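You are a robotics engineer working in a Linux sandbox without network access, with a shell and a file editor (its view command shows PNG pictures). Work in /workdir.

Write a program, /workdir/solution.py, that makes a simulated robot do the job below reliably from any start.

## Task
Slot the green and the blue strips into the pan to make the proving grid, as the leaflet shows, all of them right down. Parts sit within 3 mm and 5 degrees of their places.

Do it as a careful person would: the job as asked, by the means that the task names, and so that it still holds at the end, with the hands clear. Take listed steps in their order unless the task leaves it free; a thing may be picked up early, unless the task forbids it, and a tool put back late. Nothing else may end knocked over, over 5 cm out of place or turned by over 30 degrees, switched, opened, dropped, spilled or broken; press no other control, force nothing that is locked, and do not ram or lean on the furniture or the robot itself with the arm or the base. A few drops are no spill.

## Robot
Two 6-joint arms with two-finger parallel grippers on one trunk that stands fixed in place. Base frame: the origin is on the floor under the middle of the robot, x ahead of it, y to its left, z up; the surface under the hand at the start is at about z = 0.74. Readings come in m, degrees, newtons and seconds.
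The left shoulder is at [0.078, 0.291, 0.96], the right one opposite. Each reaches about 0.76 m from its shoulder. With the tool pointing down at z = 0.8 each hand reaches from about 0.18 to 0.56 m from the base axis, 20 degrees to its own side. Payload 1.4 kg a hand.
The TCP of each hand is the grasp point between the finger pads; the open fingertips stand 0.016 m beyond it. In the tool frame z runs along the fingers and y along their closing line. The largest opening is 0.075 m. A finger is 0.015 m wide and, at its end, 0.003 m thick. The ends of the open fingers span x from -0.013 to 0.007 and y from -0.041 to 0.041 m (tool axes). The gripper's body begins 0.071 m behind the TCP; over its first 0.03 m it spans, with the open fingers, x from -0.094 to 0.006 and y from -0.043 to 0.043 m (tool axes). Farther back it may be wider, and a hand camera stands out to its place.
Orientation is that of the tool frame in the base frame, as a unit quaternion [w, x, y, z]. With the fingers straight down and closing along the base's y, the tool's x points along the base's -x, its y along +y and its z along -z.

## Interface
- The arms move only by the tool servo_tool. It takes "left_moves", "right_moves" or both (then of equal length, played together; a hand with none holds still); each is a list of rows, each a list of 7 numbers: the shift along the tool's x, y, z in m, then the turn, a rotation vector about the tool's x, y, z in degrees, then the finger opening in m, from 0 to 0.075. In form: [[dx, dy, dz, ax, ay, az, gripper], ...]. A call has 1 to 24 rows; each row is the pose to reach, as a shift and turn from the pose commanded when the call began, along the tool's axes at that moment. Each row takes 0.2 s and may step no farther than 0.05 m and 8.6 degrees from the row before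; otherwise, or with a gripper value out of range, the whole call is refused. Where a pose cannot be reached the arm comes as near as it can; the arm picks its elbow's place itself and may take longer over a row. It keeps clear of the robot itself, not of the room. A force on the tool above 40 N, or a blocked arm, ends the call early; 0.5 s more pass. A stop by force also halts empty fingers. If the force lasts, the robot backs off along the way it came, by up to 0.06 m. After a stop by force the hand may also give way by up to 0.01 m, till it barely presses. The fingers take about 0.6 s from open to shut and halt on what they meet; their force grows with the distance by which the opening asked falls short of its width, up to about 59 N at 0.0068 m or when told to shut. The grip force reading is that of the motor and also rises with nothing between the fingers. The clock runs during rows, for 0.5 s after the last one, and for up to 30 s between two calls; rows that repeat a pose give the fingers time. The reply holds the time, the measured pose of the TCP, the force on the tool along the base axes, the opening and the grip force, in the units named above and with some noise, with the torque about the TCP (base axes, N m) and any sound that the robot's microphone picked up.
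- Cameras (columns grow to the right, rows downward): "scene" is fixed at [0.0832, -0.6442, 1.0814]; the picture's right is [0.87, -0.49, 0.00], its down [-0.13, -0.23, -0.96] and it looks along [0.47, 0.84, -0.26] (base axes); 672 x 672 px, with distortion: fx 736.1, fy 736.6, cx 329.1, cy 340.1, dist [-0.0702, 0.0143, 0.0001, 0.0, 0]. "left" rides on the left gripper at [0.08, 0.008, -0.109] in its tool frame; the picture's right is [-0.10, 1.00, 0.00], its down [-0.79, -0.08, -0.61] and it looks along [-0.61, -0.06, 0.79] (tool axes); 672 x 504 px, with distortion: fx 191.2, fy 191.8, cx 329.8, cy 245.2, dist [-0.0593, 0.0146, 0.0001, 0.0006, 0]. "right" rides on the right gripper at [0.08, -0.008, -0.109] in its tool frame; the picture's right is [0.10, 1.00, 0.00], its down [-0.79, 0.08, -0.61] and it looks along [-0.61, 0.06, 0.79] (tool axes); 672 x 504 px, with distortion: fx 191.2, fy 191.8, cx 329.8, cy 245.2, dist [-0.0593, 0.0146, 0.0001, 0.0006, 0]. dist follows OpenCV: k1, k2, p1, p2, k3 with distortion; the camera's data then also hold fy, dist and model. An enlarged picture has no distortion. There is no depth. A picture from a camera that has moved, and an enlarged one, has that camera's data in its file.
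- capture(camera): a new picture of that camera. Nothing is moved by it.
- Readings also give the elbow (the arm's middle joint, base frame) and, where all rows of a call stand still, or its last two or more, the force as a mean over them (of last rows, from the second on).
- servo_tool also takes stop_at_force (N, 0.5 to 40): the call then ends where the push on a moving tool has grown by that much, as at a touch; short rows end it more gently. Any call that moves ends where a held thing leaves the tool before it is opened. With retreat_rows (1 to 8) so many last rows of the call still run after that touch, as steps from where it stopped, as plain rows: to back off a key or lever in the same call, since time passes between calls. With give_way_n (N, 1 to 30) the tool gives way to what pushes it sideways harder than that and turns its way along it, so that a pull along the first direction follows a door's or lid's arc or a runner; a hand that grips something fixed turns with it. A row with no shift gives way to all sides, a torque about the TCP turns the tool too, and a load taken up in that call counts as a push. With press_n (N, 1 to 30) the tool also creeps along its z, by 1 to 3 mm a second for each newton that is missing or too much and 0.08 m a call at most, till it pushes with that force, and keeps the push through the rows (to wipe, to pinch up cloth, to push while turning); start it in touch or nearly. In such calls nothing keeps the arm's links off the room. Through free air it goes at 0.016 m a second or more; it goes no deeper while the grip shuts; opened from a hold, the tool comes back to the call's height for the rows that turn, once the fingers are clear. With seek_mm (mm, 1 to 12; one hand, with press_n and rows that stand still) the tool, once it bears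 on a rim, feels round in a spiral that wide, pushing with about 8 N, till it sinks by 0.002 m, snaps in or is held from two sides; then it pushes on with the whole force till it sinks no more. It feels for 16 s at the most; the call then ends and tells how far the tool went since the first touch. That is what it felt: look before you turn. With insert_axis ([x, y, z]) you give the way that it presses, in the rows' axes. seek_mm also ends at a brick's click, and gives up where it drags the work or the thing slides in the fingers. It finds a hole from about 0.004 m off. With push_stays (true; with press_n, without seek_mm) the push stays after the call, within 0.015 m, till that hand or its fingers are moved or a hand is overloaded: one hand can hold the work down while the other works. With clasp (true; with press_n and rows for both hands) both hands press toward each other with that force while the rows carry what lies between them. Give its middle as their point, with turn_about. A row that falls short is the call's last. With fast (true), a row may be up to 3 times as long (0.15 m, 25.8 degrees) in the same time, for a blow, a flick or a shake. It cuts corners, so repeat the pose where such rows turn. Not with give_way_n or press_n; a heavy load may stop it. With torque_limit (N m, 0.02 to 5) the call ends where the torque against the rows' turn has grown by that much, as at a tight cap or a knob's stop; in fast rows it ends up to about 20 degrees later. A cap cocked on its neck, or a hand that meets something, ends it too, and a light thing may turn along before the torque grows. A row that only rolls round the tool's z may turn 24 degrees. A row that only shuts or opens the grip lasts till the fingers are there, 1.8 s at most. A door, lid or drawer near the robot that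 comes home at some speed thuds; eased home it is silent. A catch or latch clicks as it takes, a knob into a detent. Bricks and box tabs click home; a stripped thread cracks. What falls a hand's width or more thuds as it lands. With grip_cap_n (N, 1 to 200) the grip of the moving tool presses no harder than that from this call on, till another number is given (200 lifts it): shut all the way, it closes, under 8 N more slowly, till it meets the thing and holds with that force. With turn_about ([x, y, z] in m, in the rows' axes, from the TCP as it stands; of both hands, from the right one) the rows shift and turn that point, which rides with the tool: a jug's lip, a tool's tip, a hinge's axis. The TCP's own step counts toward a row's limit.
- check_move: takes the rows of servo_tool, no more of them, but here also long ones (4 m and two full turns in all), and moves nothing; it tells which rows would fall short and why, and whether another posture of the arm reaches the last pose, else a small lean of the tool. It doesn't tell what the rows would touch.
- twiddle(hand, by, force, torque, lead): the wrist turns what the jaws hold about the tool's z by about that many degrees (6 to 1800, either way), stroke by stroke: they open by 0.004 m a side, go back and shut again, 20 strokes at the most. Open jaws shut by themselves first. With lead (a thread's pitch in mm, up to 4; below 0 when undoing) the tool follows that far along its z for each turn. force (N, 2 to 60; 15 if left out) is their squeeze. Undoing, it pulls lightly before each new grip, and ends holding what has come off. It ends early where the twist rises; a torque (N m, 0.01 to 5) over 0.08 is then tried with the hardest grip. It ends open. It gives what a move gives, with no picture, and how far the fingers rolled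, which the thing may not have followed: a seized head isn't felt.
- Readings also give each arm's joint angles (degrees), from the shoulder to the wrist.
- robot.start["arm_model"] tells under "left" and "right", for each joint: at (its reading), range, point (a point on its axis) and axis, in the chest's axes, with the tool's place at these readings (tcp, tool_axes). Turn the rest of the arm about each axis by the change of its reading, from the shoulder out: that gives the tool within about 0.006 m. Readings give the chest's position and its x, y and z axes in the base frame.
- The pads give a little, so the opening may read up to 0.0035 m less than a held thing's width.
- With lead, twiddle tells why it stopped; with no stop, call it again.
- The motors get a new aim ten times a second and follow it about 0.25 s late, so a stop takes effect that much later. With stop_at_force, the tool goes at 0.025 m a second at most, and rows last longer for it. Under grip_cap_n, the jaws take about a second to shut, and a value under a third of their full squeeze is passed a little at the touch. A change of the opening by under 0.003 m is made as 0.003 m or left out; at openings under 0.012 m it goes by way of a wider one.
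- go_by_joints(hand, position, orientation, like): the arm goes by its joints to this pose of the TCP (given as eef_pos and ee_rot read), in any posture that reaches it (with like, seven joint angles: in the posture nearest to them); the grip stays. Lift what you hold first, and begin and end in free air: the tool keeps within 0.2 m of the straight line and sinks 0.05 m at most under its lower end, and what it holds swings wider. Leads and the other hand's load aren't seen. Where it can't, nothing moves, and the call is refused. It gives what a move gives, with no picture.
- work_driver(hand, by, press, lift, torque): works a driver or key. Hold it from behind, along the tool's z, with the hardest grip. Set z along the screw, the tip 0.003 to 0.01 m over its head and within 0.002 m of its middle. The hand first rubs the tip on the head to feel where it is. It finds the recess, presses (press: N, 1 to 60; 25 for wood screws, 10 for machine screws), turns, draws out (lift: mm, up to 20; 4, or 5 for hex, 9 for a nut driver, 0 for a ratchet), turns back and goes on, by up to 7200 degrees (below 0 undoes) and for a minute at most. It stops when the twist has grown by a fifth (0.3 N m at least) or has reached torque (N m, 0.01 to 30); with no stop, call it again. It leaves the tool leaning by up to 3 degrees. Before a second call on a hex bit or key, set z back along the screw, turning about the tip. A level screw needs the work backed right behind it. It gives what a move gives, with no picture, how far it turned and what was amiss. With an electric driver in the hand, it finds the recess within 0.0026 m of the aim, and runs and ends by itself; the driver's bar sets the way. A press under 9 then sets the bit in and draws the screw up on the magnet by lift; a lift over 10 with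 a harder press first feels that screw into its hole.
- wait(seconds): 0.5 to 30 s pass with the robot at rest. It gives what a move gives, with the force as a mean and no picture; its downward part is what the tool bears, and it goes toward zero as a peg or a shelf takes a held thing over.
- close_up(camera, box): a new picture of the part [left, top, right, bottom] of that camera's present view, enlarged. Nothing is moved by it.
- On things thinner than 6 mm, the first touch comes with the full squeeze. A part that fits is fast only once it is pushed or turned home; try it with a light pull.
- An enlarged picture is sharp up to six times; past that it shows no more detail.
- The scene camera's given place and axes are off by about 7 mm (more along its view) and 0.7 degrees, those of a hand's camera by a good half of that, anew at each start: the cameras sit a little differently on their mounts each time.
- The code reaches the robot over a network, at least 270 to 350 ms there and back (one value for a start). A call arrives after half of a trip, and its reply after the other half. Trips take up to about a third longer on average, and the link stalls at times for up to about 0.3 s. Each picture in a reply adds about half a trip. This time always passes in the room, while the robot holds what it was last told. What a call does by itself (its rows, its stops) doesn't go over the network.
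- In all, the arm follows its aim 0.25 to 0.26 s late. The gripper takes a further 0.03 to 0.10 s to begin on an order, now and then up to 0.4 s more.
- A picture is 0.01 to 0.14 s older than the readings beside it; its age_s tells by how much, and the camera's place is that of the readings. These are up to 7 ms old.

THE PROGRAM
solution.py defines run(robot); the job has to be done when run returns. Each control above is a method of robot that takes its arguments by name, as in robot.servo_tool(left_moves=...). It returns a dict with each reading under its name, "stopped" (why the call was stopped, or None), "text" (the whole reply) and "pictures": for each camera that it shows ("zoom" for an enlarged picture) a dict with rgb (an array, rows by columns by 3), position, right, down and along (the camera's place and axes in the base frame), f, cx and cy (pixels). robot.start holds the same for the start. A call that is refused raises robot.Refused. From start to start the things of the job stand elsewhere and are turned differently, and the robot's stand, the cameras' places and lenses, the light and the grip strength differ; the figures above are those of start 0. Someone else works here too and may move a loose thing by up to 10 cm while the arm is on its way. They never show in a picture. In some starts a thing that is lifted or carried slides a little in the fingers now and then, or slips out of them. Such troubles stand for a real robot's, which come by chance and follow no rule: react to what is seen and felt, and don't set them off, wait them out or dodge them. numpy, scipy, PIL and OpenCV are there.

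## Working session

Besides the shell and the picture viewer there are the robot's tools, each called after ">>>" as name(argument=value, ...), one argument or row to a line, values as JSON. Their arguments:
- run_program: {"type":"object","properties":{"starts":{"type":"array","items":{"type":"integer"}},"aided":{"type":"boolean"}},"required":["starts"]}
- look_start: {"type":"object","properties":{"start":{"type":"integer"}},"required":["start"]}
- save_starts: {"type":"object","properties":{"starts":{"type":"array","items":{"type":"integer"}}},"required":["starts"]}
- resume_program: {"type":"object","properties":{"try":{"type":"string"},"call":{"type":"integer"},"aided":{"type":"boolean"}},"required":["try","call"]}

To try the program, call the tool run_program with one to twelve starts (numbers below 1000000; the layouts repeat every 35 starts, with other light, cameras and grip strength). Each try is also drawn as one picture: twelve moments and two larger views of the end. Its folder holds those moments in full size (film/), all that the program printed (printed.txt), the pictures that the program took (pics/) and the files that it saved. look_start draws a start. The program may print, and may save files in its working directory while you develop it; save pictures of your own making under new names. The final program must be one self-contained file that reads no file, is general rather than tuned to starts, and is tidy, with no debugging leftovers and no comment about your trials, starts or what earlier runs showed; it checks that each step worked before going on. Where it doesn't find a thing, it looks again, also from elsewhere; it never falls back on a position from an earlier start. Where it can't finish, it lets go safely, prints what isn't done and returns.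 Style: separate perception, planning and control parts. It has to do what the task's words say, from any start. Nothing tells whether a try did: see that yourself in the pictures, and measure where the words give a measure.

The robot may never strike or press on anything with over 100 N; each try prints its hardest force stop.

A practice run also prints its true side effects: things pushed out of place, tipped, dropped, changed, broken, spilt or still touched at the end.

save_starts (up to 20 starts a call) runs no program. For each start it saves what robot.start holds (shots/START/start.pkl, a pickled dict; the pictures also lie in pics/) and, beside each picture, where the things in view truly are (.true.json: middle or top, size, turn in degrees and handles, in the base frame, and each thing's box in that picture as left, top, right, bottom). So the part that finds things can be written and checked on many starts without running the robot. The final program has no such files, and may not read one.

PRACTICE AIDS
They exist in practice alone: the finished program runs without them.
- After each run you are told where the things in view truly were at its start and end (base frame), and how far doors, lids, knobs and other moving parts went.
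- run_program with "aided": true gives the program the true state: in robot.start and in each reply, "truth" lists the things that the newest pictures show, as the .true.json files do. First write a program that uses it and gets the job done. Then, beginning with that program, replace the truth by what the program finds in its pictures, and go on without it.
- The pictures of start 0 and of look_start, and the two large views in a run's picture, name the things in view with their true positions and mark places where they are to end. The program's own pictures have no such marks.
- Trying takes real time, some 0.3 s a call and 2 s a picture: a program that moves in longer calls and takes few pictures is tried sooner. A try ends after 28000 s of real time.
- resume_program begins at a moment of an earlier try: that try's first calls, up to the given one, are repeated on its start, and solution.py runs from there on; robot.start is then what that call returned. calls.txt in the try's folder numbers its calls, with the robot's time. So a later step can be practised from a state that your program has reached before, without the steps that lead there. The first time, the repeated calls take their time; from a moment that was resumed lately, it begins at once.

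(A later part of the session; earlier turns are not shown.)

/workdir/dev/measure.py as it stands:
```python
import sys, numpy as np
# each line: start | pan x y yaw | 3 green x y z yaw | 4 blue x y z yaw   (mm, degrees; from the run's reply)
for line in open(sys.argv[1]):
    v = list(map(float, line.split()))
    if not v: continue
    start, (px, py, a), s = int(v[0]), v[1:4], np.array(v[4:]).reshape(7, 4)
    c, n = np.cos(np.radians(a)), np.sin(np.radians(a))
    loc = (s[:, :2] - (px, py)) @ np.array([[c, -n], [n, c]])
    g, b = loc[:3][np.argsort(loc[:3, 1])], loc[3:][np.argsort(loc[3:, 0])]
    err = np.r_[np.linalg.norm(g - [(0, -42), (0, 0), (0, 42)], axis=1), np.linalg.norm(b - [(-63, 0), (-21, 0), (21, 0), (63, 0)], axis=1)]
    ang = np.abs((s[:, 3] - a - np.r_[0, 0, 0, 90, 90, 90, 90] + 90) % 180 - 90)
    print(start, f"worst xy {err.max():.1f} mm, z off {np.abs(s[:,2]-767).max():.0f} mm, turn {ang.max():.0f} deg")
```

>>> run_program(
  starts=[117,118,119,120,121,122,123,124,125,126,127,128],
)

```text
start 117: the program ran to its end; ended at 863 s after 352 calls; force stops 0; side effects: none; picture: runs/028_start117/film.png
truly, at the start (base frame, m): slotted pan middle [0.431, 0.116, 0.754], turned 15.0 degrees; long green strip middle [0.54, 0.26, 0.764], turned 0.0 degrees; long green strip middle [0.54, 0.296, 0.764], turned 0.0 degrees; long green strip middle [0.54, 0.332, 0.764], turned 0.0 degrees; short blue strip middle [0.54, -0.06, 0.764], turned 0.0 degrees; short blue strip middle [0.54, -0.096, 0.764], turned 0.0 degrees; short blue strip middle [0.54, -0.132, 0.764], turned 0.0 degrees; short blue strip middle [0.54, -0.168, 0.764], turned 0.0 degrees; brass screw cap middle [0.505, 0.545, 0.747], turned -90.0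 degrees; small crock middle [0.585, -0.37, 0.812], turned -180.0 degrees; red knob middle [0.56, 0.475, 0.755], turned -90.0 degrees; press stand middle [0.565, 0.67, 0.781], turned -90.0 degrees; plunger middle [0.615, 0.545, 0.794], turned -90.0 degrees
truly, at the end (base frame, m): slotted pan middle [0.36, 0.089, 0.754], turned 15.0 degrees; long green strip middle [0.349, 0.13, 0.767], turned 15.0 degrees; long green strip middle [0.36, 0.089, 0.767], turned 15.0 degrees; long green strip middle [0.371, 0.049, 0.767], turned 15.0 degrees; short blue strip middle [0.421, 0.106, 0.767], turned 105.0 degrees; short blue strip middle [0.38, 0.095, 0.767], turned 105.0 degrees; short blue strip middle [0.34, 0.084, 0.767], turned 105.0 degrees; short blue strip middle [0.299, 0.073, 0.767], turned 105.0 degrees; small crock middle [0.585, -0.37, 0.812], turned -180.0 degrees; red knob middle [0.56, 0.475, 0.755], turned -90.0 degrees; brass screw cap middle [0.505, 0.545, 0.747], turned -90.0 degrees; plunger middle [0.615, 0.545, 0.794], turned -90.0 degrees

start 118: the program ran to its end; ended at 898 s after 363 calls; force stops 0; side effects: none; picture: runs/028_start118/film.png
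truly, at the start (base frame, m): slotted pan middle [0.463, 0.046, 0.754], turned -75.0 degrees; long green strip middle [0.49, 0.21, 0.764], turned 0.0 degrees; long green strip middle [0.49, 0.246, 0.764], turned 0.0 degrees; long green strip middle [0.49, 0.282, 0.764], turned 0.0 degrees; short blue strip middle [0.49, -0.11, 0.764], turned 0.0 degrees; short blue strip middle [0.49, -0.146, 0.764], turned 0.0 degrees; short blue strip middle [0.49, -0.182, 0.764], turned 0.0 degrees; short blue strip middle [0.49, -0.218, 0.764], turned 0.0 degrees; small crock middle [0.535, -0.42, 0.812], turned 180.0 degrees
truly, at the end (base frame, m): slotted pan middle [0.463, 0.046, 0.754], turned -75.0 degrees; long green strip middle [0.504, 0.057, 0.767], turned -75.0 degrees; long green strip middle [0.463, 0.045, 0.767], turned -74.0 degrees; long green strip middle [0.423, 0.034, 0.767], turned -75.0 degrees; short blue strip middle [0.48, -0.015, 0.767], turned 15.0 degrees; short blue strip middle [0.447, 0.106, 0.767], turned -165.0 degrees; short blue strip middle [0.469, 0.025, 0.767], turned 15.0 degrees; short blue strip middle [0.458, 0.066, 0.767], turned 15.0 degrees; small crock middle [0.535, -0.42, 0.812], turned 180.0 degrees; red knob middle [0.51, 0.425, 0.755], turned -90.0 degrees; brass screw cap middle [0.455, 0.495, 0.747], turned -90.0 degrees; plunger middle [0.565, 0.495, 0.794], turned -90.0 degrees; press stand middle [0.515, 0.62, 0.781], turned -90.0 degrees
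Looking again: the right hand was stopped: stopped in row 6 (right hand): the held thing left the tool; the commanded pose is now the measured one

start 119: the program ran to its end; ended at 867 s after 346 calls; force stops 0; side effects: none; picture: runs/028_start119/film.png
truly, at the start (base frame, m): slotted pan middle [0.475, 0.043, 0.754], turned -85.0 degrees; long green strip middle [0.49, 0.21, 0.764], turned 0.0 degrees; long green strip middle [0.49, 0.246, 0.764], turned 0.0 degrees; long green strip middle [0.49, 0.282, 0.764], turned 0.0 degrees; short blue strip middle [0.49, -0.11, 0.764], turned 0.0 degrees; short blue strip middle [0.49, -0.146, 0.764], turned 0.0 degrees; short blue strip middle [0.49, -0.182, 0.764], turned 0.0 degrees; short blue strip middle [0.49, -0.218, 0.764], turned 0.0 degrees; small crock middle [0.535, -0.42, 0.812], turned 180.0 degrees; red knob middle [0.51, 0.425, 0.755], turned -90.0 degrees
truly, at the end (base frame, m): slotted pan middle [0.418, 0.044, 0.754], turned -84.0 degrees; long green strip middle [0.46, 0.047, 0.767], turned -84.0 degrees; long green strip middle [0.418, 0.043, 0.767], turned -84.0 degrees; long green strip middle [0.376, 0.039, 0.767], turned -84.0 degrees; short blue strip middle [0.425, -0.019, 0.767], turned 6.0 degrees; short blue strip middle [0.42, 0.023, 0.767], turned 6.0 degrees; short blue strip middle [0.416, 0.064, 0.767], turned 6.0 degrees; short blue strip middle [0.412, 0.106, 0.767], turned 6.0 degrees; small crock middle [0.535, -0.42, 0.812], turned 180.0 degrees; red knob middle [0.51, 0.425, 0.755], turned -90.0 degrees; brass screw cap middle [0.455, 0.495, 0.747], turned -90.0 degrees; plunger middle [0.565, 0.495, 0.794], turned -90.0 degrees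; press stand middle [0.515, 0.62, 0.781], turned -90.0 degrees

start 120: the program ran to its end; ended at 881 s after 361 calls; force stops 0; side effects: none; picture: runs/028_start120/film.png
truly, at the start (base frame, m): slotted pan middle [0.543, 0.048, 0.754], turned -95.0 degrees; long green strip middle [0.54, 0.21, 0.764], turned 0.0 degrees; long green strip middle [0.54, 0.246, 0.764], turned 0.0 degrees; long green strip middle [0.54, 0.282, 0.764], turned 0.0 degrees; short blue strip middle [0.54, -0.11, 0.764], turned 0.0 degrees; short blue strip middle [0.54, -0.146, 0.764], turned 0.0 degrees; short blue strip middle [0.54, -0.182, 0.764], turned 0.0 degrees; short blue strip middle [0.54, -0.218, 0.764], turned 0.0 degrees; brass screw cap middle [0.505, 0.495, 0.747], turned -90.0 degrees; red knob middle [0.56, 0.425, 0.755], turned -90.0 degrees; press stand middle [0.565, 0.62, 0.781], turned -90.0 degrees; plunger middle [0.615, 0.495, 0.794], turned -90.0 degrees; brass noodle die middle [0.505, 0.745, 0.745], turned -90.0 degrees; small crock middle [0.585, -0.42, 0.812], turned 180.0 degrees
truly, at the end (base frame, m): slotted pan middle [0.368, 0.061, 0.754], turned -95.0 degrees; long green strip middle [0.41, 0.057, 0.767], turned -95.0 degrees; long green strip middle [0.368, 0.06, 0.767], turned -95.0 degrees; long green strip middle [0.326, 0.064, 0.767], turned -95.0 degrees; short blue strip middle [0.363, -0.002, 0.767], turned -5.0 degrees; short blue strip middle [0.366, 0.04, 0.767], turned -5.0 degrees; short blue strip middle [0.37, 0.082, 0.767], turned -5.0 degrees; short blue strip middle [0.374, 0.123, 0.767], turned -5.0 degrees; small crock middle [0.585, -0.42, 0.812], turned 180.0 degrees; red knob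 middle [0.56, 0.425, 0.755], turned -90.0 degrees; brass screw cap middle [0.505, 0.495, 0.747], turned -90.0 degrees; plunger middle [0.615, 0.495, 0.794], turned -90.0 degrees; press stand middle [0.565, 0.62, 0.781], turned -90.0 degrees

start 121: the program ran to its end; ended at 870 s after 354 calls; force stops 0; side effects: none; picture: runs/028_start121/film.png
truly, at the start (base frame, m): slotted pan middle [0.47, 0.123, 0.754], turned 172.0 degrees; long green strip middle [0.54, 0.26, 0.764], turned 0.0 degrees; long green strip middle [0.54, 0.296, 0.764], turned 0.0 degrees; long green strip middle [0.54, 0.332, 0.764], turned 0.0 degrees; short blue strip middle [0.54, -0.06, 0.764], turned 0.0 degrees; short blue strip middle [0.54, -0.096, 0.764], turned 0.0 degrees; short blue strip middle [0.54, -0.132, 0.764], turned 0.0 degrees; short blue strip middle [0.54, -0.168, 0.764], turned 0.0 degrees; brass screw cap middle [0.505, 0.545, 0.747], turned -90.0 degrees; red knob middle [0.56, 0.475, 0.755], turned -90.0 degrees; small crock middle [0.585, -0.37, 0.812], turned 180.0 degrees; press stand middle [0.565, 0.67, 0.781], turned -90.0 degrees; plunger middle [0.615, 0.545, 0.794], turned -90.0 degrees; brass noodle die middle [0.505, 0.795, 0.745], turned -90.0 degrees
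truly, at the end (base frame, m): slotted pan middle [0.373, 0.132, 0.754], turned 172.0 degrees; long green strip middle [0.379, 0.173, 0.767], turned -8.0 degrees; long green strip middle [0.373, 0.132, 0.767], turned -8.0 degrees; long green strip middle [0.367, 0.091, 0.767], turned -8.0 degrees; short blue strip middle [0.435, 0.123, 0.767], turned 82.0 degrees; short blue strip middle [0.394, 0.129, 0.767], turned 82.0 degrees; short blue strip middle [0.352, 0.135, 0.767], turned 82.0 degrees; short blue strip middle [0.311, 0.141, 0.767], turned 82.0 degrees; small crock middle [0.585, -0.37, 0.812], turned 180.0 degrees; red knob middle [0.56, 0.475, 0.755], turned -90.0 degrees; brass screw cap middle [0.505, 0.545, 0.747], turned -90.0 degrees; plunger middle [0.615, 0.545, 0.794], turned -90.0 degrees

start 122: the program ran to its end; ended at 725 s after 300 calls; force stops 0; side effects: none; picture: runs/028_start122/film.png
truly, at the start (base frame, m): slotted pan middle [0.394, 0.052, 0.754], turned 178.0 degrees; long green strip middle [0.49, 0.21, 0.764], turned 0.0 degrees; long green strip middle [0.49, 0.246, 0.764], turned 0.0 degrees; long green strip middle [0.49, 0.282, 0.764], turned 0.0 degrees; short blue strip middle [0.49, -0.11, 0.764], turned 0.0 degrees; short blue strip middle [0.49, -0.146, 0.764], turned 0.0 degrees; short blue strip middle [0.49, -0.182, 0.764], turned 0.0 degrees; short blue strip middle [0.49, -0.218, 0.764], turned 0.0 degrees; small crock middle [0.535, -0.42, 0.812], turned 180.0 degrees; red knob middle [0.51, 0.425, 0.755], turned -90.0 degrees
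truly, at the end (base frame, m): slotted pan middle [0.394, 0.052, 0.754], turned 178.0 degrees; long green strip middle [0.396, 0.094, 0.767], turned -2.0 degrees; long green strip middle [0.394, 0.052, 0.767], turned -2.0 degrees; long green strip middle [0.393, 0.01, 0.767], turned -2.0 degrees; short blue strip middle [0.457, 0.05, 0.767], turned 88.0 degrees; short blue strip middle [0.415, 0.052, 0.767], turned 88.0 degrees; short blue strip middle [0.373, 0.053, 0.767], turned 88.0 degrees; short blue strip middle [0.331, 0.055, 0.767], turned 88.0 degrees; small crock middle [0.535, -0.42, 0.812], turned 180.0 degrees; red knob middle [0.51, 0.425, 0.755], turned -90.0 degrees; brass screw cap middle [0.455, 0.495, 0.747], turned -90.0 degrees; plunger middle [0.565, 0.495, 0.794], turned -90.0 degrees; press stand middle [0.515, 0.62, 0.781], turned -90.0 degrees

start 123: the program ran to its end; ended at 883 s after 368 calls; force stops 0; side effects: none; picture: runs/028_start123/film.png
truly, at the start (base frame, m): slotted pan middle [0.553, 0.092, 0.754], turned -178.0 degrees; long green strip middle [0.54, 0.26, 0.764], turned 0.0 degrees; long green strip middle [0.54, 0.296, 0.764], turned 0.0 degrees; long green strip middle [0.54, 0.332, 0.764], turned 0.0 degrees; short blue strip middle [0.54, -0.06, 0.764], turned 0.0 degrees; short blue strip middle [0.54, -0.096, 0.764], turned 0.0 degrees; short blue strip middle [0.54, -0.132, 0.764], turned 0.0 degrees; short blue strip middle [0.54, -0.168, 0.764], turned 0.0 degrees; brass screw cap middle [0.505, 0.545, 0.747], turned -90.0 degrees; small crock middle [0.585, -0.37, 0.812], turned 180.0 degrees; red knob middle [0.56, 0.475, 0.755], turned -90.0 degrees; press stand middle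 [0.565, 0.67, 0.781], turned -90.0 degrees; plunger middle [0.615, 0.545, 0.794], turned -90.0 degrees
truly, at the end (base frame, m): slotted pan middle [0.379, 0.086, 0.754], turned -177.0 degrees; long green strip middle [0.377, 0.127, 0.767], turned 3.0 degrees; long green strip middle [0.379, 0.086, 0.767], turned 3.0 degrees; long green strip middle [0.381, 0.044, 0.767], turned 3.0 degrees; short blue strip middle [0.442, 0.088, 0.767], turned 93.0 degrees; short blue strip middle [0.4, 0.087, 0.767], turned 93.0 degrees; short blue strip middle [0.358, 0.085, 0.767], turned 93.0 degrees; short blue strip middle [0.316, 0.083, 0.767], turned 93.0 degrees; small crock middle [0.585, -0.37, 0.812], turned 180.0 degrees; red knob middle [0.56, 0.475, 0.755], turned -90.0 degrees; brass screw cap middle [0.505, 0.545, 0.747], turned -90.0 degrees; plunger middle [0.615, 0.545, 0.794], turned -90.0 degrees

start 124: the program ran to its end; ended at 871 s after 357 calls; force stops 0; side effects: none; picture: runs/028_start124/film.png
truly, at the start (base frame, m): slotted pan middle [0.512, 0.042, 0.754], turned -93.0 degrees; long green strip middle [0.49, 0.21, 0.764], turned 0.0 degrees; long green strip middle [0.49, 0.246, 0.764], turned 0.0 degrees; long green strip middle [0.49, 0.282, 0.764], turned 0.0 degrees; short blue strip middle [0.49, -0.11, 0.764], turned 0.0 degrees; short blue strip middle [0.49, -0.146, 0.764], turned 0.0 degrees; short blue strip middle [0.49, -0.182, 0.764], turned 0.0 degrees; short blue strip middle [0.49, -0.218, 0.764], turned 0.0 degrees; brass screw cap middle [0.455, 0.495, 0.747], turned -90.0 degrees; small crock middle [0.535, -0.42, 0.812], turned 180.0 degrees; red knob middle [0.51, 0.425, 0.755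], turned -90.0 degrees; press stand middle [0.515, 0.62, 0.781], turned -90.0 degrees; plunger middle [0.565, 0.495, 0.794], turned -90.0 degrees; brass noodle die middle [0.455, 0.745, 0.745], turned -90.0 degrees
truly, at the end (base frame, m): slotted pan middle [0.391, 0.049, 0.754], turned -93.0 degrees; long green strip middle [0.432, 0.046, 0.767], turned -93.0 degrees; long green strip middle [0.391, 0.048, 0.767], turned -93.0 degrees; long green strip middle [0.349, 0.05, 0.767], turned -93.0 degrees; short blue strip middle [0.387, -0.014, 0.767], turned -3.0 degrees; short blue strip middle [0.389, 0.028, 0.767], turned -3.0 degrees; short blue strip middle [0.392, 0.07, 0.767], turned -3.0 degrees; short blue strip middle [0.394, 0.112, 0.767], turned -3.0 degrees; small crock middle [0.535, -0.42, 0.812], turned 180.0 degrees; red knob middle [0.51, 0.425, 0.755], turned -90.0 degrees; brass screw cap middle [0.455, 0.495, 0.747], turned -90.0 degrees; plunger middle [0.565, 0.495, 0.794], turned -90.0 degrees; press stand middle [0.515, 0.62, 0.781], turned -90.0 degrees

start 125: the program ran to its end; ended at 894 s after 365 calls; force stops 0; side effects: none; picture: runs/028_start125/film.png
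truly, at the start (base frame, m): slotted pan middle [0.466, 0.047, 0.754], turned -105.0 degrees; long green strip middle [0.49, 0.21, 0.764], turned 0.0 degrees; long green strip middle [0.49, 0.246, 0.764], turned 0.0 degrees; long green strip middle [0.49, 0.282, 0.764], turned 0.0 degrees; short blue strip middle [0.49, -0.11, 0.764], turned 0.0 degrees; short blue strip middle [0.49, -0.146, 0.764], turned 0.0 degrees; short blue strip middle [0.49, -0.182, 0.764], turned 0.0 degrees; short blue strip middle [0.49, -0.218, 0.764], turned 0.0 degrees; small crock middle [0.535, -0.42, 0.812], turned 180.0 degrees; red knob middle [0.51, 0.425, 0.755], turned -90.0 degrees
truly, at the end (base frame, m): slotted pan middle [0.352, 0.064, 0.754], turned -105.0 degrees; long green strip middle [0.392, 0.053, 0.767], turned -105.0 degrees; long green strip middle [0.352, 0.064, 0.767], turned -105.0 degrees; long green strip middle [0.311, 0.075, 0.767], turned -105.0 degrees; short blue strip middle [0.335, 0.003, 0.767], turned -15.0 degrees; short blue strip middle [0.346, 0.044, 0.767], turned -15.0 degrees; short blue strip middle [0.357, 0.084, 0.767], turned -15.0 degrees; short blue strip middle [0.368, 0.125, 0.767], turned -15.0 degrees; small crock middle [0.535, -0.42, 0.812], turned 180.0 degrees; red knob middle [0.51, 0.425, 0.755], turned -90.0 degrees; brass screw cap middle [0.455, 0.495, 0.747], turned -90.0 degrees; plunger middle [0.565, 0.495, 0.794], turned -90.0 degrees; press stand middle [0.515, 0.62, 0.781], turned -90.0 degrees

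start 126: the program ran to its end; ended at 862 s after 360 calls; force stops 0; side effects: none; picture: runs/028_start126/film.png
truly, at the start (base frame, m): slotted pan middle [0.534, 0.069, 0.754], turned -90.0 degrees; long green strip middle [0.49, 0.21, 0.764], turned 0.0 degrees; long green strip middle [0.49, 0.246, 0.764], turned 0.0 degrees; long green strip middle [0.49, 0.282, 0.764], turned 0.0 degrees; short blue strip middle [0.49, -0.11, 0.764], turned 0.0 degrees; short blue strip middle [0.49, -0.146, 0.764], turned 0.0 degrees; short blue strip middle [0.49, -0.182, 0.764], turned 0.0 degrees; short blue strip middle [0.49, -0.218, 0.764], turned 0.0 degrees; small crock middle [0.535, -0.42, 0.812], turned -180.0 degrees
truly, at the end (base frame, m): slotted pan middle [0.418, 0.058, 0.754], turned -90.0 degrees; long green strip middle [0.46, 0.058, 0.767], turned -90.0 degrees; long green strip middle [0.418, 0.058, 0.767], turned -90.0 degrees; long green strip middle [0.377, 0.057, 0.767], turned -90.0 degrees; short blue strip middle [0.418, -0.005, 0.767], turned 0.0 degrees; short blue strip middle [0.418, 0.037, 0.767], turned 0.0 degrees; short blue strip middle [0.418, 0.079, 0.767], turned 0.0 degrees; short blue strip middle [0.418, 0.121, 0.767], turned 0.0 degrees; small crock middle [0.535, -0.42, 0.812], turned -180.0 degrees; red knob middle [0.51, 0.425, 0.755], turned -90.0 degrees; brass screw cap middle [0.455, 0.495, 0.747], turned -90.0 degrees; plunger middle [0.565, 0.495, 0.794], turned -90.0 degrees; press stand middle [0.515, 0.62, 0.781], turned -90.0 degrees

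start 127: the program ran to its end; ended at 929 s after 376 calls; force stops 0; side effects: none; picture: runs/028_start127/film.png
truly, at the start (base frame, m): slotted pan middle [0.55, 0.012, 0.754], turned -174.0 degrees; long green strip middle [0.54, 0.21, 0.764], turned 0.0 degrees; long green strip middle [0.54, 0.246, 0.764], turned 0.0 degrees; long green strip middle [0.54, 0.282, 0.764], turned 0.0 degrees; short blue strip middle [0.54, -0.11, 0.764], turned 0.0 degrees; short blue strip middle [0.54, -0.146, 0.764], turned 0.0 degrees; short blue strip middle [0.54, -0.182, 0.764], turned 0.0 degrees; short blue strip middle [0.54, -0.218, 0.764], turned 0.0 degrees; brass screw cap middle [0.505, 0.495, 0.747], turned -90.0 degrees; small crock middle [0.585, -0.42, 0.812], turned 180.0 degrees; red knob middle [0.56, 0.425, 0.755], turned -90.0 degrees; press stand middle [0.565, 0.62, 0.781], turned -90.0 degrees; plunger middle [0.615, 0.495, 0.794], turned -90.0 degrees; brass noodle die middle [0.505, 0.745, 0.745], turned -90.0 degrees
truly, at the end (base frame, m): slotted pan middle [0.35, 0.005, 0.754], turned -174.0 degrees; long green strip middle [0.345, 0.047, 0.767], turned 6.0 degrees; long green strip middle [0.35, 0.005, 0.767], turned 6.0 degrees; long green strip middle [0.354, -0.036, 0.767], turned 6.0 degrees; short blue strip middle [0.412, 0.012, 0.767], turned 96.0 degrees; short blue strip middle [0.37, 0.007, 0.767], turned 96.0 degrees; short blue strip middle [0.329, 0.003, 0.767], turned 96.0 degrees; short blue strip middle [0.287, -0.001, 0.767], turned 96.0 degrees; small crock middle [0.585, -0.42, 0.812], turned 180.0 degrees; brass screw cap middle [0.505, 0.495, 0.747], turned -90.0 degrees; red knob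 middle [0.56, 0.425, 0.755], turned -90.0 degrees; plunger middle [0.615, 0.495, 0.794], turned -90.0 degrees; press stand middle [0.565, 0.62, 0.781], turned -90.0 degrees

start 128: the program ran to its end; ended at 724 s after 303 calls; force stops 0; side effects: none; picture: runs/028_start128/film.png
truly, at the start (base frame, m): slotted pan middle [0.439, 0.051, 0.754], turned 175.0 degrees; long green strip middle [0.49, 0.21, 0.764], turned 0.0 degrees; long green strip middle [0.49, 0.246, 0.764], turned 0.0 degrees; long green strip middle [0.49, 0.282, 0.764], turned 0.0 degrees; short blue strip middle [0.49, -0.11, 0.764], turned 0.0 degrees; short blue strip middle [0.49, -0.146, 0.764], turned 0.0 degrees; short blue strip middle [0.49, -0.182, 0.764], turned 0.0 degrees; short blue strip middle [0.49, -0.218, 0.764], turned 0.0 degrees; small crock middle [0.535, -0.42, 0.812], turned 180.0 degrees; red knob middle [0.51, 0.425, 0.755], turned -90.0 degrees
truly, at the end (base frame, m): slotted pan middle [0.439, 0.051, 0.754], turned 175.0 degrees; long green strip middle [0.443, 0.093, 0.767], turned -5.0 degrees; long green strip middle [0.439, 0.051, 0.767], turned -5.0 degrees; long green strip middle [0.436, 0.009, 0.767], turned -5.0 degrees; short blue strip middle [0.502, 0.046, 0.767], turned 85.0 degrees; short blue strip middle [0.46, 0.049, 0.767], turned 85.0 degrees; short blue strip middle [0.418, 0.053, 0.767], turned 85.0 degrees; short blue strip middle [0.376, 0.056, 0.767], turned 85.0 degrees; small crock middle [0.535, -0.42, 0.812], turned 180.0 degrees; red knob middle [0.51, 0.425, 0.755], turned -90.0 degrees; brass screw cap middle [0.455, 0.495, 0.747], turned -90.0 degrees; plunger middle [0.565, 0.495,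 0.794], turned -90.0 degrees; press stand middle [0.515, 0.62, 0.781], turned -90.0 degrees
```

```bash
cd /workdir && cat > dev/m028.txt <<'EOF'
117 360 89 15 349 130 767 15 360 89 767 15 371 49 767 15 421 106 767 105 380 95 767 105 340 84 767 105 299 73 767 105
118 463 46 -75 504 57 767 -75 463 45 767 -74 423 34 767 -75 480 -15 767 15 447 106 767 -165 469 25 767 15 458 66 767 15
119 418 44 -84 460 47 767 -84 418 43 767 -84 376 39 767 -84 425 -19 767 6 420 23 767 6 416 64 767 6 412 106 767 6
120 368 61 -95 410 57 767 -95 368 60 767 -95 326 64 767 -95 363 -2 767 -5 366 40 767 -5 370 82 767 -5 374 123 767 -5
121 373 132 172 379 173 767 -8 373 132 767 -8 367 91 767 -8 435 123 767 82 394 129 767 82 352 135 767 82 311 141 767 82
122 394 52 178 396 94 767 -2 394 52 767 -2 393 10 767 -2 457 50 767 88 415 52 767 88 373 53 767 88 331 55 767 88
123 379 86 -177 377 127 767 3 379 86 767 3 381 44 767 3 442 88 767 93 400 87 767 93 358 85 767 93 316 83 767 93
124 391 49 -93 432 46 767 -93 391 48 767 -93 349 50 767 -93 387 -14 767 -3 389 28 767 -3 392 70 767 -3 394 112 767 -3
125 352 64 -105 392 53 767 -105 352 64 767 -105 311 75 767 -105 335 3 767 -15 346 44 767 -15 357 84 767 -15 368 125 767 -15
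126 418 58 -90 460 58 767 -90 418 58 767 -90 377 57 767 -90 418 -5 767 0 418 37 767 0 418 79 767 0 418 121 767 0
127 350 5 -174 345 47 767 6 350 5 767 6 354 -36 767 6 412 12 767 96 370 7 767 96 329 3 767 96 287 -1 767 96
128 439 51 175 443 93 767 -5 439 51 767 -5 436 9 767 -5 502 46 767 85 460 49 767 85 418 53 767 85 376 56 767 85
EOF
python3 dev/measure.py dev/m028.txt
```

```text
117 worst xy 0.7 mm, z off 0 mm, turn 0 deg
118 worst xy 1.3 mm, z off 0 mm, turn 1 deg
119 worst xy 1.4 mm, z off 0 mm, turn 0 deg
120 worst xy 1.0 mm, z off 0 mm, turn 0 deg
121 worst xy 0.6 mm, z off 0 mm, turn 0 deg
122 worst xy 0.8 mm, z off 0 mm, turn 0 deg
123 worst xy 1.3 mm, z off 0 mm, turn 0 deg
124 worst xy 1.2 mm, z off 0 mm, turn 0 deg
125 worst xy 0.7 mm, z off 0 mm, turn 0 deg
126 worst xy 1.4 mm, z off 0 mm, turn 0 deg
127 worst xy 0.9 mm, z off 0 mm, turn 0 deg
128 worst xy 0.7 mm, z off 0 mm, turn 0 deg
```

>>> run_program(
  starts=[129,130,131,132,133,134,135,136,137,138,139],
)

```text
start 129: the program ran to its end; ended at 828 s after 329 calls; force stops 0; side effects: none; picture: runs/029_start129/film.png
truly, at the start (base frame, m): slotted pan middle [0.503, 0.035, 0.754], turned 93.0 degrees; long green strip middle [0.49, 0.21, 0.764], turned 0.0 degrees; long green strip middle [0.49, 0.246, 0.764], turned 0.0 degrees; long green strip middle [0.49, 0.282, 0.764], turned 0.0 degrees; short blue strip middle [0.49, -0.11, 0.764], turned 0.0 degrees; short blue strip middle [0.49, -0.146, 0.764], turned 0.0 degrees; short blue strip middle [0.49, -0.182, 0.764], turned 0.0 degrees; short blue strip middle [0.49, -0.218, 0.764], turned 0.0 degrees; small crock middle [0.535, -0.42, 0.812], turned 180.0 degrees
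truly, at the end (base frame, m): slotted pan middle [0.439, 0.054, 0.754], turned 93.0 degrees; long green strip middle [0.481, 0.056, 0.767], turned -87.0 degrees; long green strip middle [0.439, 0.054, 0.767], turned -87.0 degrees; long green strip middle [0.397, 0.051, 0.767], turned -87.0 degrees; short blue strip middle [0.443, -0.009, 0.767], turned 3.0 degrees; short blue strip middle [0.44, 0.033, 0.767], turned 3.0 degrees; short blue strip middle [0.438, 0.075, 0.767], turned 3.0 degrees; short blue strip middle [0.435, 0.117, 0.767], turned 3.0 degrees; small crock middle [0.535, -0.42, 0.812], turned 180.0 degrees; red knob middle [0.51, 0.425, 0.755], turned -90.0 degrees; brass screw cap middle [0.455, 0.495, 0.747], turned -90.0 degrees; plunger middle [0.565, 0.495, 0.794], turned -90.0 degrees; press stand middle [0.515, 0.62, 0.781], turned -90.0 degrees
Looking again: the pan is not where it was

start 130: the program ran to its end; ended at 891 s after 363 calls; force stops 0; side effects: none; picture: runs/029_start130/film.png
truly, at the start (base frame, m): slotted pan middle [0.519, 0.033, 0.754], turned -88.0 degrees; long green strip middle [0.49, 0.21, 0.764], turned 0.0 degrees; long green strip middle [0.49, 0.246, 0.764], turned 0.0 degrees; long green strip middle [0.49, 0.282, 0.764], turned 0.0 degrees; short blue strip middle [0.49, -0.11, 0.764], turned 0.0 degrees; short blue strip middle [0.49, -0.146, 0.764], turned 0.0 degrees; short blue strip middle [0.49, -0.182, 0.764], turned 0.0 degrees; short blue strip middle [0.49, -0.218, 0.764], turned 0.0 degrees; small crock middle [0.535, -0.42, 0.812], turned 180.0 degrees; red knob middle [0.51, 0.425, 0.755], turned -90.0 degrees; brass screw cap middle [0.455, 0.495, 0.747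], turned -90.0 degrees
truly, at the end (base frame, m): slotted pan middle [0.424, 0.038, 0.754], turned -88.0 degrees; long green strip middle [0.466, 0.04, 0.767], turned -87.0 degrees; long green strip middle [0.424, 0.038, 0.767], turned -87.0 degrees; long green strip middle [0.382, 0.036, 0.767], turned -87.0 degrees; short blue strip middle [0.427, -0.025, 0.767], turned 2.0 degrees; short blue strip middle [0.425, 0.017, 0.767], turned 2.0 degrees; short blue strip middle [0.423, 0.059, 0.767], turned 2.0 degrees; short blue strip middle [0.421, 0.101, 0.767], turned 3.0 degrees; small crock middle [0.535, -0.42, 0.812], turned 180.0 degrees; red knob middle [0.51, 0.425, 0.755], turned -90.0 degrees; brass screw cap middle [0.455, 0.495, 0.747], turned -90.0 degrees; plunger middle [0.565, 0.495, 0.794], turned -90.0 degrees; press stand middle [0.515, 0.62, 0.781], turned -90.0 degrees

start 131: the program ran to its end; ended at 904 s after 371 calls; force stops 0; side effects: none; picture: runs/029_start131/film.png
truly, at the start (base frame, m): slotted pan middle [0.45, 0.068, 0.754], turned -86.0 degrees; long green strip middle [0.49, 0.21, 0.764], turned 0.0 degrees; long green strip middle [0.49, 0.246, 0.764], turned 0.0 degrees; long green strip middle [0.49, 0.282, 0.764], turned 0.0 degrees; short blue strip middle [0.49, -0.11, 0.764], turned 0.0 degrees; short blue strip middle [0.49, -0.146, 0.764], turned 0.0 degrees; short blue strip middle [0.49, -0.182, 0.764], turned 0.0 degrees; short blue strip middle [0.49, -0.218, 0.764], turned 0.0 degrees; brass screw cap middle [0.455, 0.495, 0.747], turned -90.0 degrees; red knob middle [0.51, 0.425, 0.755], turned -90.0 degrees; small crock middle [0.535, -0.42, 0.812], turned 180.0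 degrees; press stand middle [0.515, 0.62, 0.781], turned -90.0 degrees; plunger middle [0.565, 0.495, 0.794], turned -90.0 degrees; brass noodle die middle [0.455, 0.745, 0.745], turned -90.0 degrees
truly, at the end (base frame, m): slotted pan middle [0.376, 0.055, 0.754], turned -87.0 degrees; long green strip middle [0.418, 0.057, 0.767], turned -87.0 degrees; long green strip middle [0.376, 0.054, 0.767], turned -87.0 degrees; long green strip middle [0.334, 0.052, 0.767], turned -87.0 degrees; short blue strip middle [0.379, -0.008, 0.767], turned 3.0 degrees; short blue strip middle [0.377, 0.034, 0.767], turned 3.0 degrees; short blue strip middle [0.375, 0.075, 0.767], turned 3.0 degrees; short blue strip middle [0.372, 0.117, 0.767], turned 3.0 degrees; small crock middle [0.535, -0.42, 0.812], turned 180.0 degrees; red knob middle [0.51, 0.425, 0.755], turned -90.0 degrees; brass screw cap middle [0.455, 0.495, 0.747], turned -90.0 degrees; plunger middle [0.565, 0.495, 0.794], turned -90.0 degrees; press stand middle [0.515, 0.62, 0.781], turned -90.0 degrees

start 132: the program ran to its end; ended at 915 s after 367 calls; force stops 0; side effects: none; picture: runs/029_start132/film.png
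truly, at the start (base frame, m): slotted pan middle [0.472, 0.05, 0.754], turned -101.0 degrees; long green strip middle [0.49, 0.21, 0.764], turned 0.0 degrees; long green strip middle [0.49, 0.246, 0.764], turned 0.0 degrees; long green strip middle [0.49, 0.282, 0.764], turned 0.0 degrees; short blue strip middle [0.49, -0.11, 0.764], turned 0.0 degrees; short blue strip middle [0.49, -0.146, 0.764], turned 0.0 degrees; short blue strip middle [0.49, -0.182, 0.764], turned 0.0 degrees; short blue strip middle [0.49, -0.218, 0.764], turned 0.0 degrees; small crock middle [0.535, -0.42, 0.812], turned 180.0 degrees
truly, at the end (base frame, m): slotted pan middle [0.355, 0.066, 0.754], turned -100.0 degrees; long green strip middle [0.397, 0.058, 0.767], turned -100.0 degrees; long green strip middle [0.355, 0.065, 0.767], turned -100.0 degrees; long green strip middle [0.314, 0.073, 0.767], turned -100.0 degrees; short blue strip middle [0.344, 0.004, 0.767], turned -10.0 degrees; short blue strip middle [0.351, 0.045, 0.767], turned -10.0 degrees; short blue strip middle [0.359, 0.086, 0.767], turned -10.0 degrees; short blue strip middle [0.366, 0.128, 0.767], turned -10.0 degrees; small crock middle [0.535, -0.42, 0.812], turned 180.0 degrees; red knob middle [0.51, 0.425, 0.755], turned -90.0 degrees; brass screw cap middle [0.455, 0.495, 0.747], turned -90.0 degrees; plunger middle [0.565, 0.495, 0.794], turned -90.0 degrees; press stand middle [0.515, 0.62, 0.781], turned -90.0 degrees; proving grid leaflet middle [0.739, 0.14, 0.873], turned -97.0 degrees

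start 133: the program ran to its end; ended at 706 s after 300 calls; force stops 0; side effects: none; picture: runs/029_start133/film.png
truly, at the start (base frame, m): slotted pan middle [0.415, 0.055, 0.754], turned 173.0 degrees; long green strip middle [0.49, 0.21, 0.764], turned 0.0 degrees; long green strip middle [0.49, 0.246, 0.764], turned 0.0 degrees; long green strip middle [0.49, 0.282, 0.764], turned 0.0 degrees; short blue strip middle [0.49, -0.11, 0.764], turned 0.0 degrees; short blue strip middle [0.49, -0.146, 0.764], turned 0.0 degrees; short blue strip middle [0.49, -0.182, 0.764], turned 0.0 degrees; short blue strip middle [0.49, -0.218, 0.764], turned 0.0 degrees; brass screw cap middle [0.455, 0.495, 0.747], turned -90.0 degrees; red knob middle [0.51, 0.425, 0.755], turned -90.0 degrees; small crock middle [0.535, -0.42, 0.812], turned 180.0 degrees; press stand middle [0.515, 0.62, 0.781], turned -90.0 degrees; plunger middle [0.565, 0.495, 0.794], turned -90.0 degrees; brass noodle die middle [0.455, 0.745, 0.745], turned -90.0 degrees
truly, at the end (base frame, m): slotted pan middle [0.415, 0.055, 0.754], turned 173.0 degrees; long green strip middle [0.421, 0.096, 0.767], turned -7.0 degrees; long green strip middle [0.416, 0.055, 0.767], turned -7.0 degrees; long green strip middle [0.41, 0.013, 0.767], turned -7.0 degrees; short blue strip middle [0.478, 0.047, 0.767], turned 83.0 degrees; short blue strip middle [0.436, 0.052, 0.767], turned 83.0 degrees; short blue strip middle [0.394, 0.058, 0.767], turned 83.0 degrees; short blue strip middle [0.353, 0.063, 0.767], turned 83.0 degrees; small crock middle [0.535, -0.42, 0.812], turned 180.0 degrees; red knob middle [0.51, 0.425, 0.755], turned -90.0 degrees; brass screw cap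 middle [0.455, 0.495, 0.747], turned -90.0 degrees; plunger middle [0.565, 0.495, 0.794], turned -90.0 degrees; press stand middle [0.515, 0.62, 0.781], turned -90.0 degrees

start 134: the program ran to its end; ended at 783 s after 330 calls; force stops 0; side effects: none; picture: runs/029_start134/film.png
truly, at the start (base frame, m): slotted pan middle [0.394, 0.058, 0.754], turned 105.0 degrees; long green strip middle [0.49, 0.21, 0.764], turned 0.0 degrees; long green strip middle [0.49, 0.246, 0.764], turned 0.0 degrees; long green strip middle [0.49, 0.282, 0.764], turned 0.0 degrees; short blue strip middle [0.49, -0.11, 0.764], turned 0.0 degrees; short blue strip middle [0.49, -0.146, 0.764], turned 0.0 degrees; short blue strip middle [0.49, -0.182, 0.764], turned 0.0 degrees; short blue strip middle [0.49, -0.218, 0.764], turned 0.0 degrees; small crock middle [0.535, -0.42, 0.812], turned 180.0 degrees; red knob middle [0.51, 0.425, 0.755], turned -90.0 degrees
truly, at the end (base frame, m): slotted pan middle [0.394, 0.058, 0.754], turned 105.0 degrees; long green strip middle [0.435, 0.068, 0.767], turned -76.0 degrees; long green strip middle [0.394, 0.057, 0.767], turned -75.0 degrees; long green strip middle [0.354, 0.047, 0.767], turned -75.0 degrees; short blue strip middle [0.41, -0.003, 0.767], turned 15.0 degrees; short blue strip middle [0.399, 0.037, 0.767], turned 15.0 degrees; short blue strip middle [0.389, 0.078, 0.767], turned 15.0 degrees; short blue strip middle [0.379, 0.119, 0.767], turned 15.0 degrees; small crock middle [0.535, -0.42, 0.812], turned 180.0 degrees; red knob middle [0.51, 0.425, 0.755], turned -90.0 degrees; brass screw cap middle [0.455, 0.495, 0.747], turned -90.0 degrees; plunger middle [0.565, 0.495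, 0.794], turned -90.0 degrees; press stand middle [0.515, 0.62, 0.781], turned -90.0 degrees

start 135: the program ran to its end; ended at 4283 s after 1712 calls; force stops 0; side effects: none; picture: runs/029_start135/film.png
truly, at the start (base frame, m): slotted pan middle [0.408, 0.055, 0.754], turned 173.0 degrees; long green strip middle [0.49, 0.21, 0.764], turned 0.0 degrees; long green strip middle [0.49, 0.246, 0.764], turned 0.0 degrees; long green strip middle [0.49, 0.282, 0.764], turned 0.0 degrees; short blue strip middle [0.49, -0.11, 0.764], turned 0.0 degrees; short blue strip middle [0.49, -0.146, 0.764], turned 0.0 degrees; short blue strip middle [0.49, -0.182, 0.764], turned 0.0 degrees; short blue strip middle [0.49, -0.218, 0.764], turned 0.0 degrees; small crock middle [0.535, -0.42, 0.812], turned 180.0 degrees; red knob middle [0.51, 0.425, 0.755], turned -90.0 degrees
truly, at the end (base frame, m): slotted pan middle [0.408, 0.056, 0.754], turned 173.0 degrees; long green strip middle [0.413, 0.098, 0.767], turned -7.0 degrees; long green strip middle [0.407, 0.056, 0.767], turned -7.0 degrees; long green strip middle [0.402, 0.014, 0.767], turned -7.0 degrees; short blue strip middle [0.47, 0.048, 0.767], turned 83.0 degrees; short blue strip middle [0.291, -0.32, 0.76], turned -59.0 degrees; short blue strip middle [0.49, -0.182, 0.764], turned 0.0 degrees; short blue strip middle [0.49, -0.218, 0.764], turned 0.0 degrees; red knob middle [0.51, 0.425, 0.755], turned -90.0 degrees; small crock middle [0.535, -0.42, 0.812], turned 180.0 degrees; brass screw cap middle [0.455, 0.495, 0.747], turned -90.0 degrees; plunger middle [0.565, 0.495, 0.794], turned -90.0 degrees; press stand middle [0.515, 0.62, 0.781], turned -90.0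 degrees
Looking again: the left hand was stopped: stopped in row 4 (left hand): the held thing left the tool; the commanded pose is now the measured one
Looking again: the blue strip does not go in
Looking again: the blue strip does not go in
Looking again: the blue strip does not go in
Looking again: the blue strip does not go in
Looking again: the blue strip does not go in
Looking again: the blue strip does not go in
Looking again: the blue strip does not go in
Looking again: the blue strip does not go in
Looking again: the blue strip does not go in
Looking again: the blue strip does not go in
Not done: 3 blue strip(s) not right down in the pan

start 136: the program ran to its end; ended at 799 s after 333 calls; force stops 0; side effects: none; picture: runs/029_start136/film.png
truly, at the start (base frame, m): slotted pan middle [0.384, 0.076, 0.754], turned -178.0 degrees; long green strip middle [0.49, 0.21, 0.764], turned 0.0 degrees; long green strip middle [0.49, 0.246, 0.764], turned 0.0 degrees; long green strip middle [0.49, 0.282, 0.764], turned 0.0 degrees; short blue strip middle [0.49, -0.11, 0.764], turned 0.0 degrees; short blue strip middle [0.49, -0.146, 0.764], turned 0.0 degrees; short blue strip middle [0.49, -0.182, 0.764], turned 0.0 degrees; short blue strip middle [0.49, -0.218, 0.764], turned 0.0 degrees; small crock middle [0.535, -0.42, 0.812], turned 180.0 degrees; red knob middle [0.51, 0.425, 0.755], turned -90.0 degrees
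truly, at the end (base frame, m): slotted pan middle [0.384, 0.076, 0.754], turned -178.0 degrees; long green strip middle [0.383, 0.118, 0.767], turned 1.0 degrees; long green strip middle [0.384, 0.076, 0.767], turned 1.0 degrees; long green strip middle [0.385, 0.034, 0.767], turned 2.0 degrees; short blue strip middle [0.447, 0.078, 0.767], turned 92.0 degrees; short blue strip middle [0.405, 0.076, 0.767], turned 92.0 degrees; short blue strip middle [0.363, 0.075, 0.767], turned 91.0 degrees; short blue strip middle [0.321, 0.074, 0.767], turned 91.0 degrees; small crock middle [0.535, -0.42, 0.812], turned 180.0 degrees; red knob middle [0.51, 0.425, 0.755], turned -90.0 degrees; brass screw cap middle [0.455, 0.495, 0.747], turned -90.0 degrees; plunger middle [0.565, 0.495, 0.794], turned -90.0 degrees; press stand middle [0.515, 0.62, 0.781], turned -90.0 degrees

start 137: the program ran to its end; ended at 849 s after 332 calls; force stops 0; side effects: none; picture: runs/029_start137/film.png
truly, at the start (base frame, m): slotted pan middle [0.511, 0.05, 0.754], turned -99.0 degrees; long green strip middle [0.49, 0.21, 0.764], turned 0.0 degrees; long green strip middle [0.49, 0.246, 0.764], turned 0.0 degrees; long green strip middle [0.49, 0.282, 0.764], turned 0.0 degrees; short blue strip middle [0.49, -0.11, 0.764], turned 0.0 degrees; short blue strip middle [0.49, -0.146, 0.764], turned 0.0 degrees; short blue strip middle [0.49, -0.182, 0.764], turned 0.0 degrees; short blue strip middle [0.49, -0.218, 0.764], turned 0.0 degrees; brass screw cap middle [0.455, 0.495, 0.747], turned -90.0 degrees; small crock middle [0.535, -0.42, 0.812], turned 180.0 degrees; red knob middle [0.51, 0.425, 0.755], turned -90.0 degrees; press stand middle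 [0.515, 0.62, 0.781], turned -90.0 degrees; plunger middle [0.565, 0.495, 0.794], turned -90.0 degrees; brass noodle die middle [0.455, 0.745, 0.745], turned -90.0 degrees
truly, at the end (base frame, m): slotted pan middle [0.421, 0.042, 0.754], turned -100.0 degrees; long green strip middle [0.463, 0.035, 0.767], turned -100.0 degrees; long green strip middle [0.422, 0.042, 0.767], turned -100.0 degrees; long green strip middle [0.38, 0.049, 0.767], turned -100.0 degrees; short blue strip middle [0.41, -0.02, 0.767], turned -10.0 degrees; short blue strip middle [0.418, 0.022, 0.767], turned -10.0 degrees; short blue strip middle [0.425, 0.063, 0.767], turned -10.0 degrees; short blue strip middle [0.433, 0.104, 0.767], turned -10.0 degrees; small crock middle [0.535, -0.42, 0.812], turned 180.0 degrees; red knob middle [0.51, 0.425, 0.755], turned -90.0 degrees; brass screw cap middle [0.455, 0.495, 0.747], turned -90.0 degrees; plunger middle [0.565, 0.495, 0.794], turned -90.0 degrees; press stand middle [0.515, 0.62, 0.781], turned -90.0 degrees
Looking again: the pan is not where it was

start 138: the program ran to its end; ended at 860 s after 358 calls; force stops 0; side effects: none; picture: runs/029_start138/film.png
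truly, at the start (base frame, m): slotted pan middle [0.479, 0.044, 0.754], turned 176.0 degrees; long green strip middle [0.49, 0.21, 0.764], turned 0.0 degrees; long green strip middle [0.49, 0.246, 0.764], turned 0.0 degrees; long green strip middle [0.49, 0.282, 0.764], turned 0.0 degrees; short blue strip middle [0.49, -0.11, 0.764], turned 0.0 degrees; short blue strip middle [0.49, -0.146, 0.764], turned 0.0 degrees; short blue strip middle [0.49, -0.182, 0.764], turned 0.0 degrees; short blue strip middle [0.49, -0.218, 0.764], turned 0.0 degrees; small crock middle [0.535, -0.42, 0.812], turned 180.0 degrees; red knob middle [0.51, 0.425, 0.755], turned -90.0 degrees
truly, at the end (base frame, m): slotted pan middle [0.398, 0.05, 0.754], turned 177.0 degrees; long green strip middle [0.4, 0.092, 0.767], turned -3.0 degrees; long green strip middle [0.398, 0.05, 0.767], turned -3.0 degrees; long green strip middle [0.395, 0.008, 0.767], turned -3.0 degrees; short blue strip middle [0.461, 0.046, 0.767], turned 87.0 degrees; short blue strip middle [0.418, 0.049, 0.767], turned 87.0 degrees; short blue strip middle [0.377, 0.051, 0.767], turned 87.0 degrees; short blue strip middle [0.335, 0.053, 0.767], turned 87.0 degrees; small crock middle [0.535, -0.42, 0.812], turned 180.0 degrees; red knob middle [0.51, 0.425, 0.755], turned -90.0 degrees; brass screw cap middle [0.455, 0.495, 0.747], turned -90.0 degrees; plunger middle [0.565, 0.495, 0.794], turned -90.0 degrees; press stand middle [0.515, 0.62, 0.781], turned -90.0 degrees

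start 139: the program ran to its end; ended at 887 s after 375 calls; force stops 0; side effects: none; picture: runs/029_start139/film.png
truly, at the start (base frame, m): slotted pan middle [0.454, 0.111, 0.754], turned -1.0 degrees; long green strip middle [0.54, 0.26, 0.764], turned 0.0 degrees; long green strip middle [0.54, 0.296, 0.764], turned 0.0 degrees; long green strip middle [0.54, 0.332, 0.764], turned 0.0 degrees; short blue strip middle [0.54, -0.06, 0.764], turned 0.0 degrees; short blue strip middle [0.54, -0.096, 0.764], turned 0.0 degrees; short blue strip middle [0.54, -0.132, 0.764], turned 0.0 degrees; short blue strip middle [0.54, -0.168, 0.764], turned 0.0 degrees; small crock middle [0.585, -0.37, 0.812], turned 180.0 degrees; brass screw cap middle [0.505, 0.545, 0.747], turned -90.0 degrees; red knob middle [0.56, 0.475, 0.755], turned -90.0 degrees; press stand middle [0.565, 0.67, 0.781], turned -90.0 degrees; plunger middle [0.615, 0.545, 0.794], turned -90.0 degrees
truly, at the end (base frame, m): slotted pan middle [0.374, 0.105, 0.754], turned -1.0 degrees; long green strip middle [0.375, 0.147, 0.767], turned -1.0 degrees; long green strip middle [0.374, 0.105, 0.767], turned -1.0 degrees; long green strip middle [0.374, 0.064, 0.767], turned -1.0 degrees; short blue strip middle [0.437, 0.104, 0.767], turned 89.0 degrees; short blue strip middle [0.395, 0.105, 0.767], turned 89.0 degrees; short blue strip middle [0.353, 0.106, 0.767], turned 89.0 degrees; short blue strip middle [0.311, 0.106, 0.767], turned 89.0 degrees; small crock middle [0.585, -0.37, 0.812], turned 180.0 degrees; red knob middle [0.56, 0.475, 0.755], turned -90.0 degrees; brass screw cap middle [0.505, 0.545, 0.747], turned -90.0 degrees; plunger middle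 [0.615, 0.545, 0.794], turned -90.0 degrees
```

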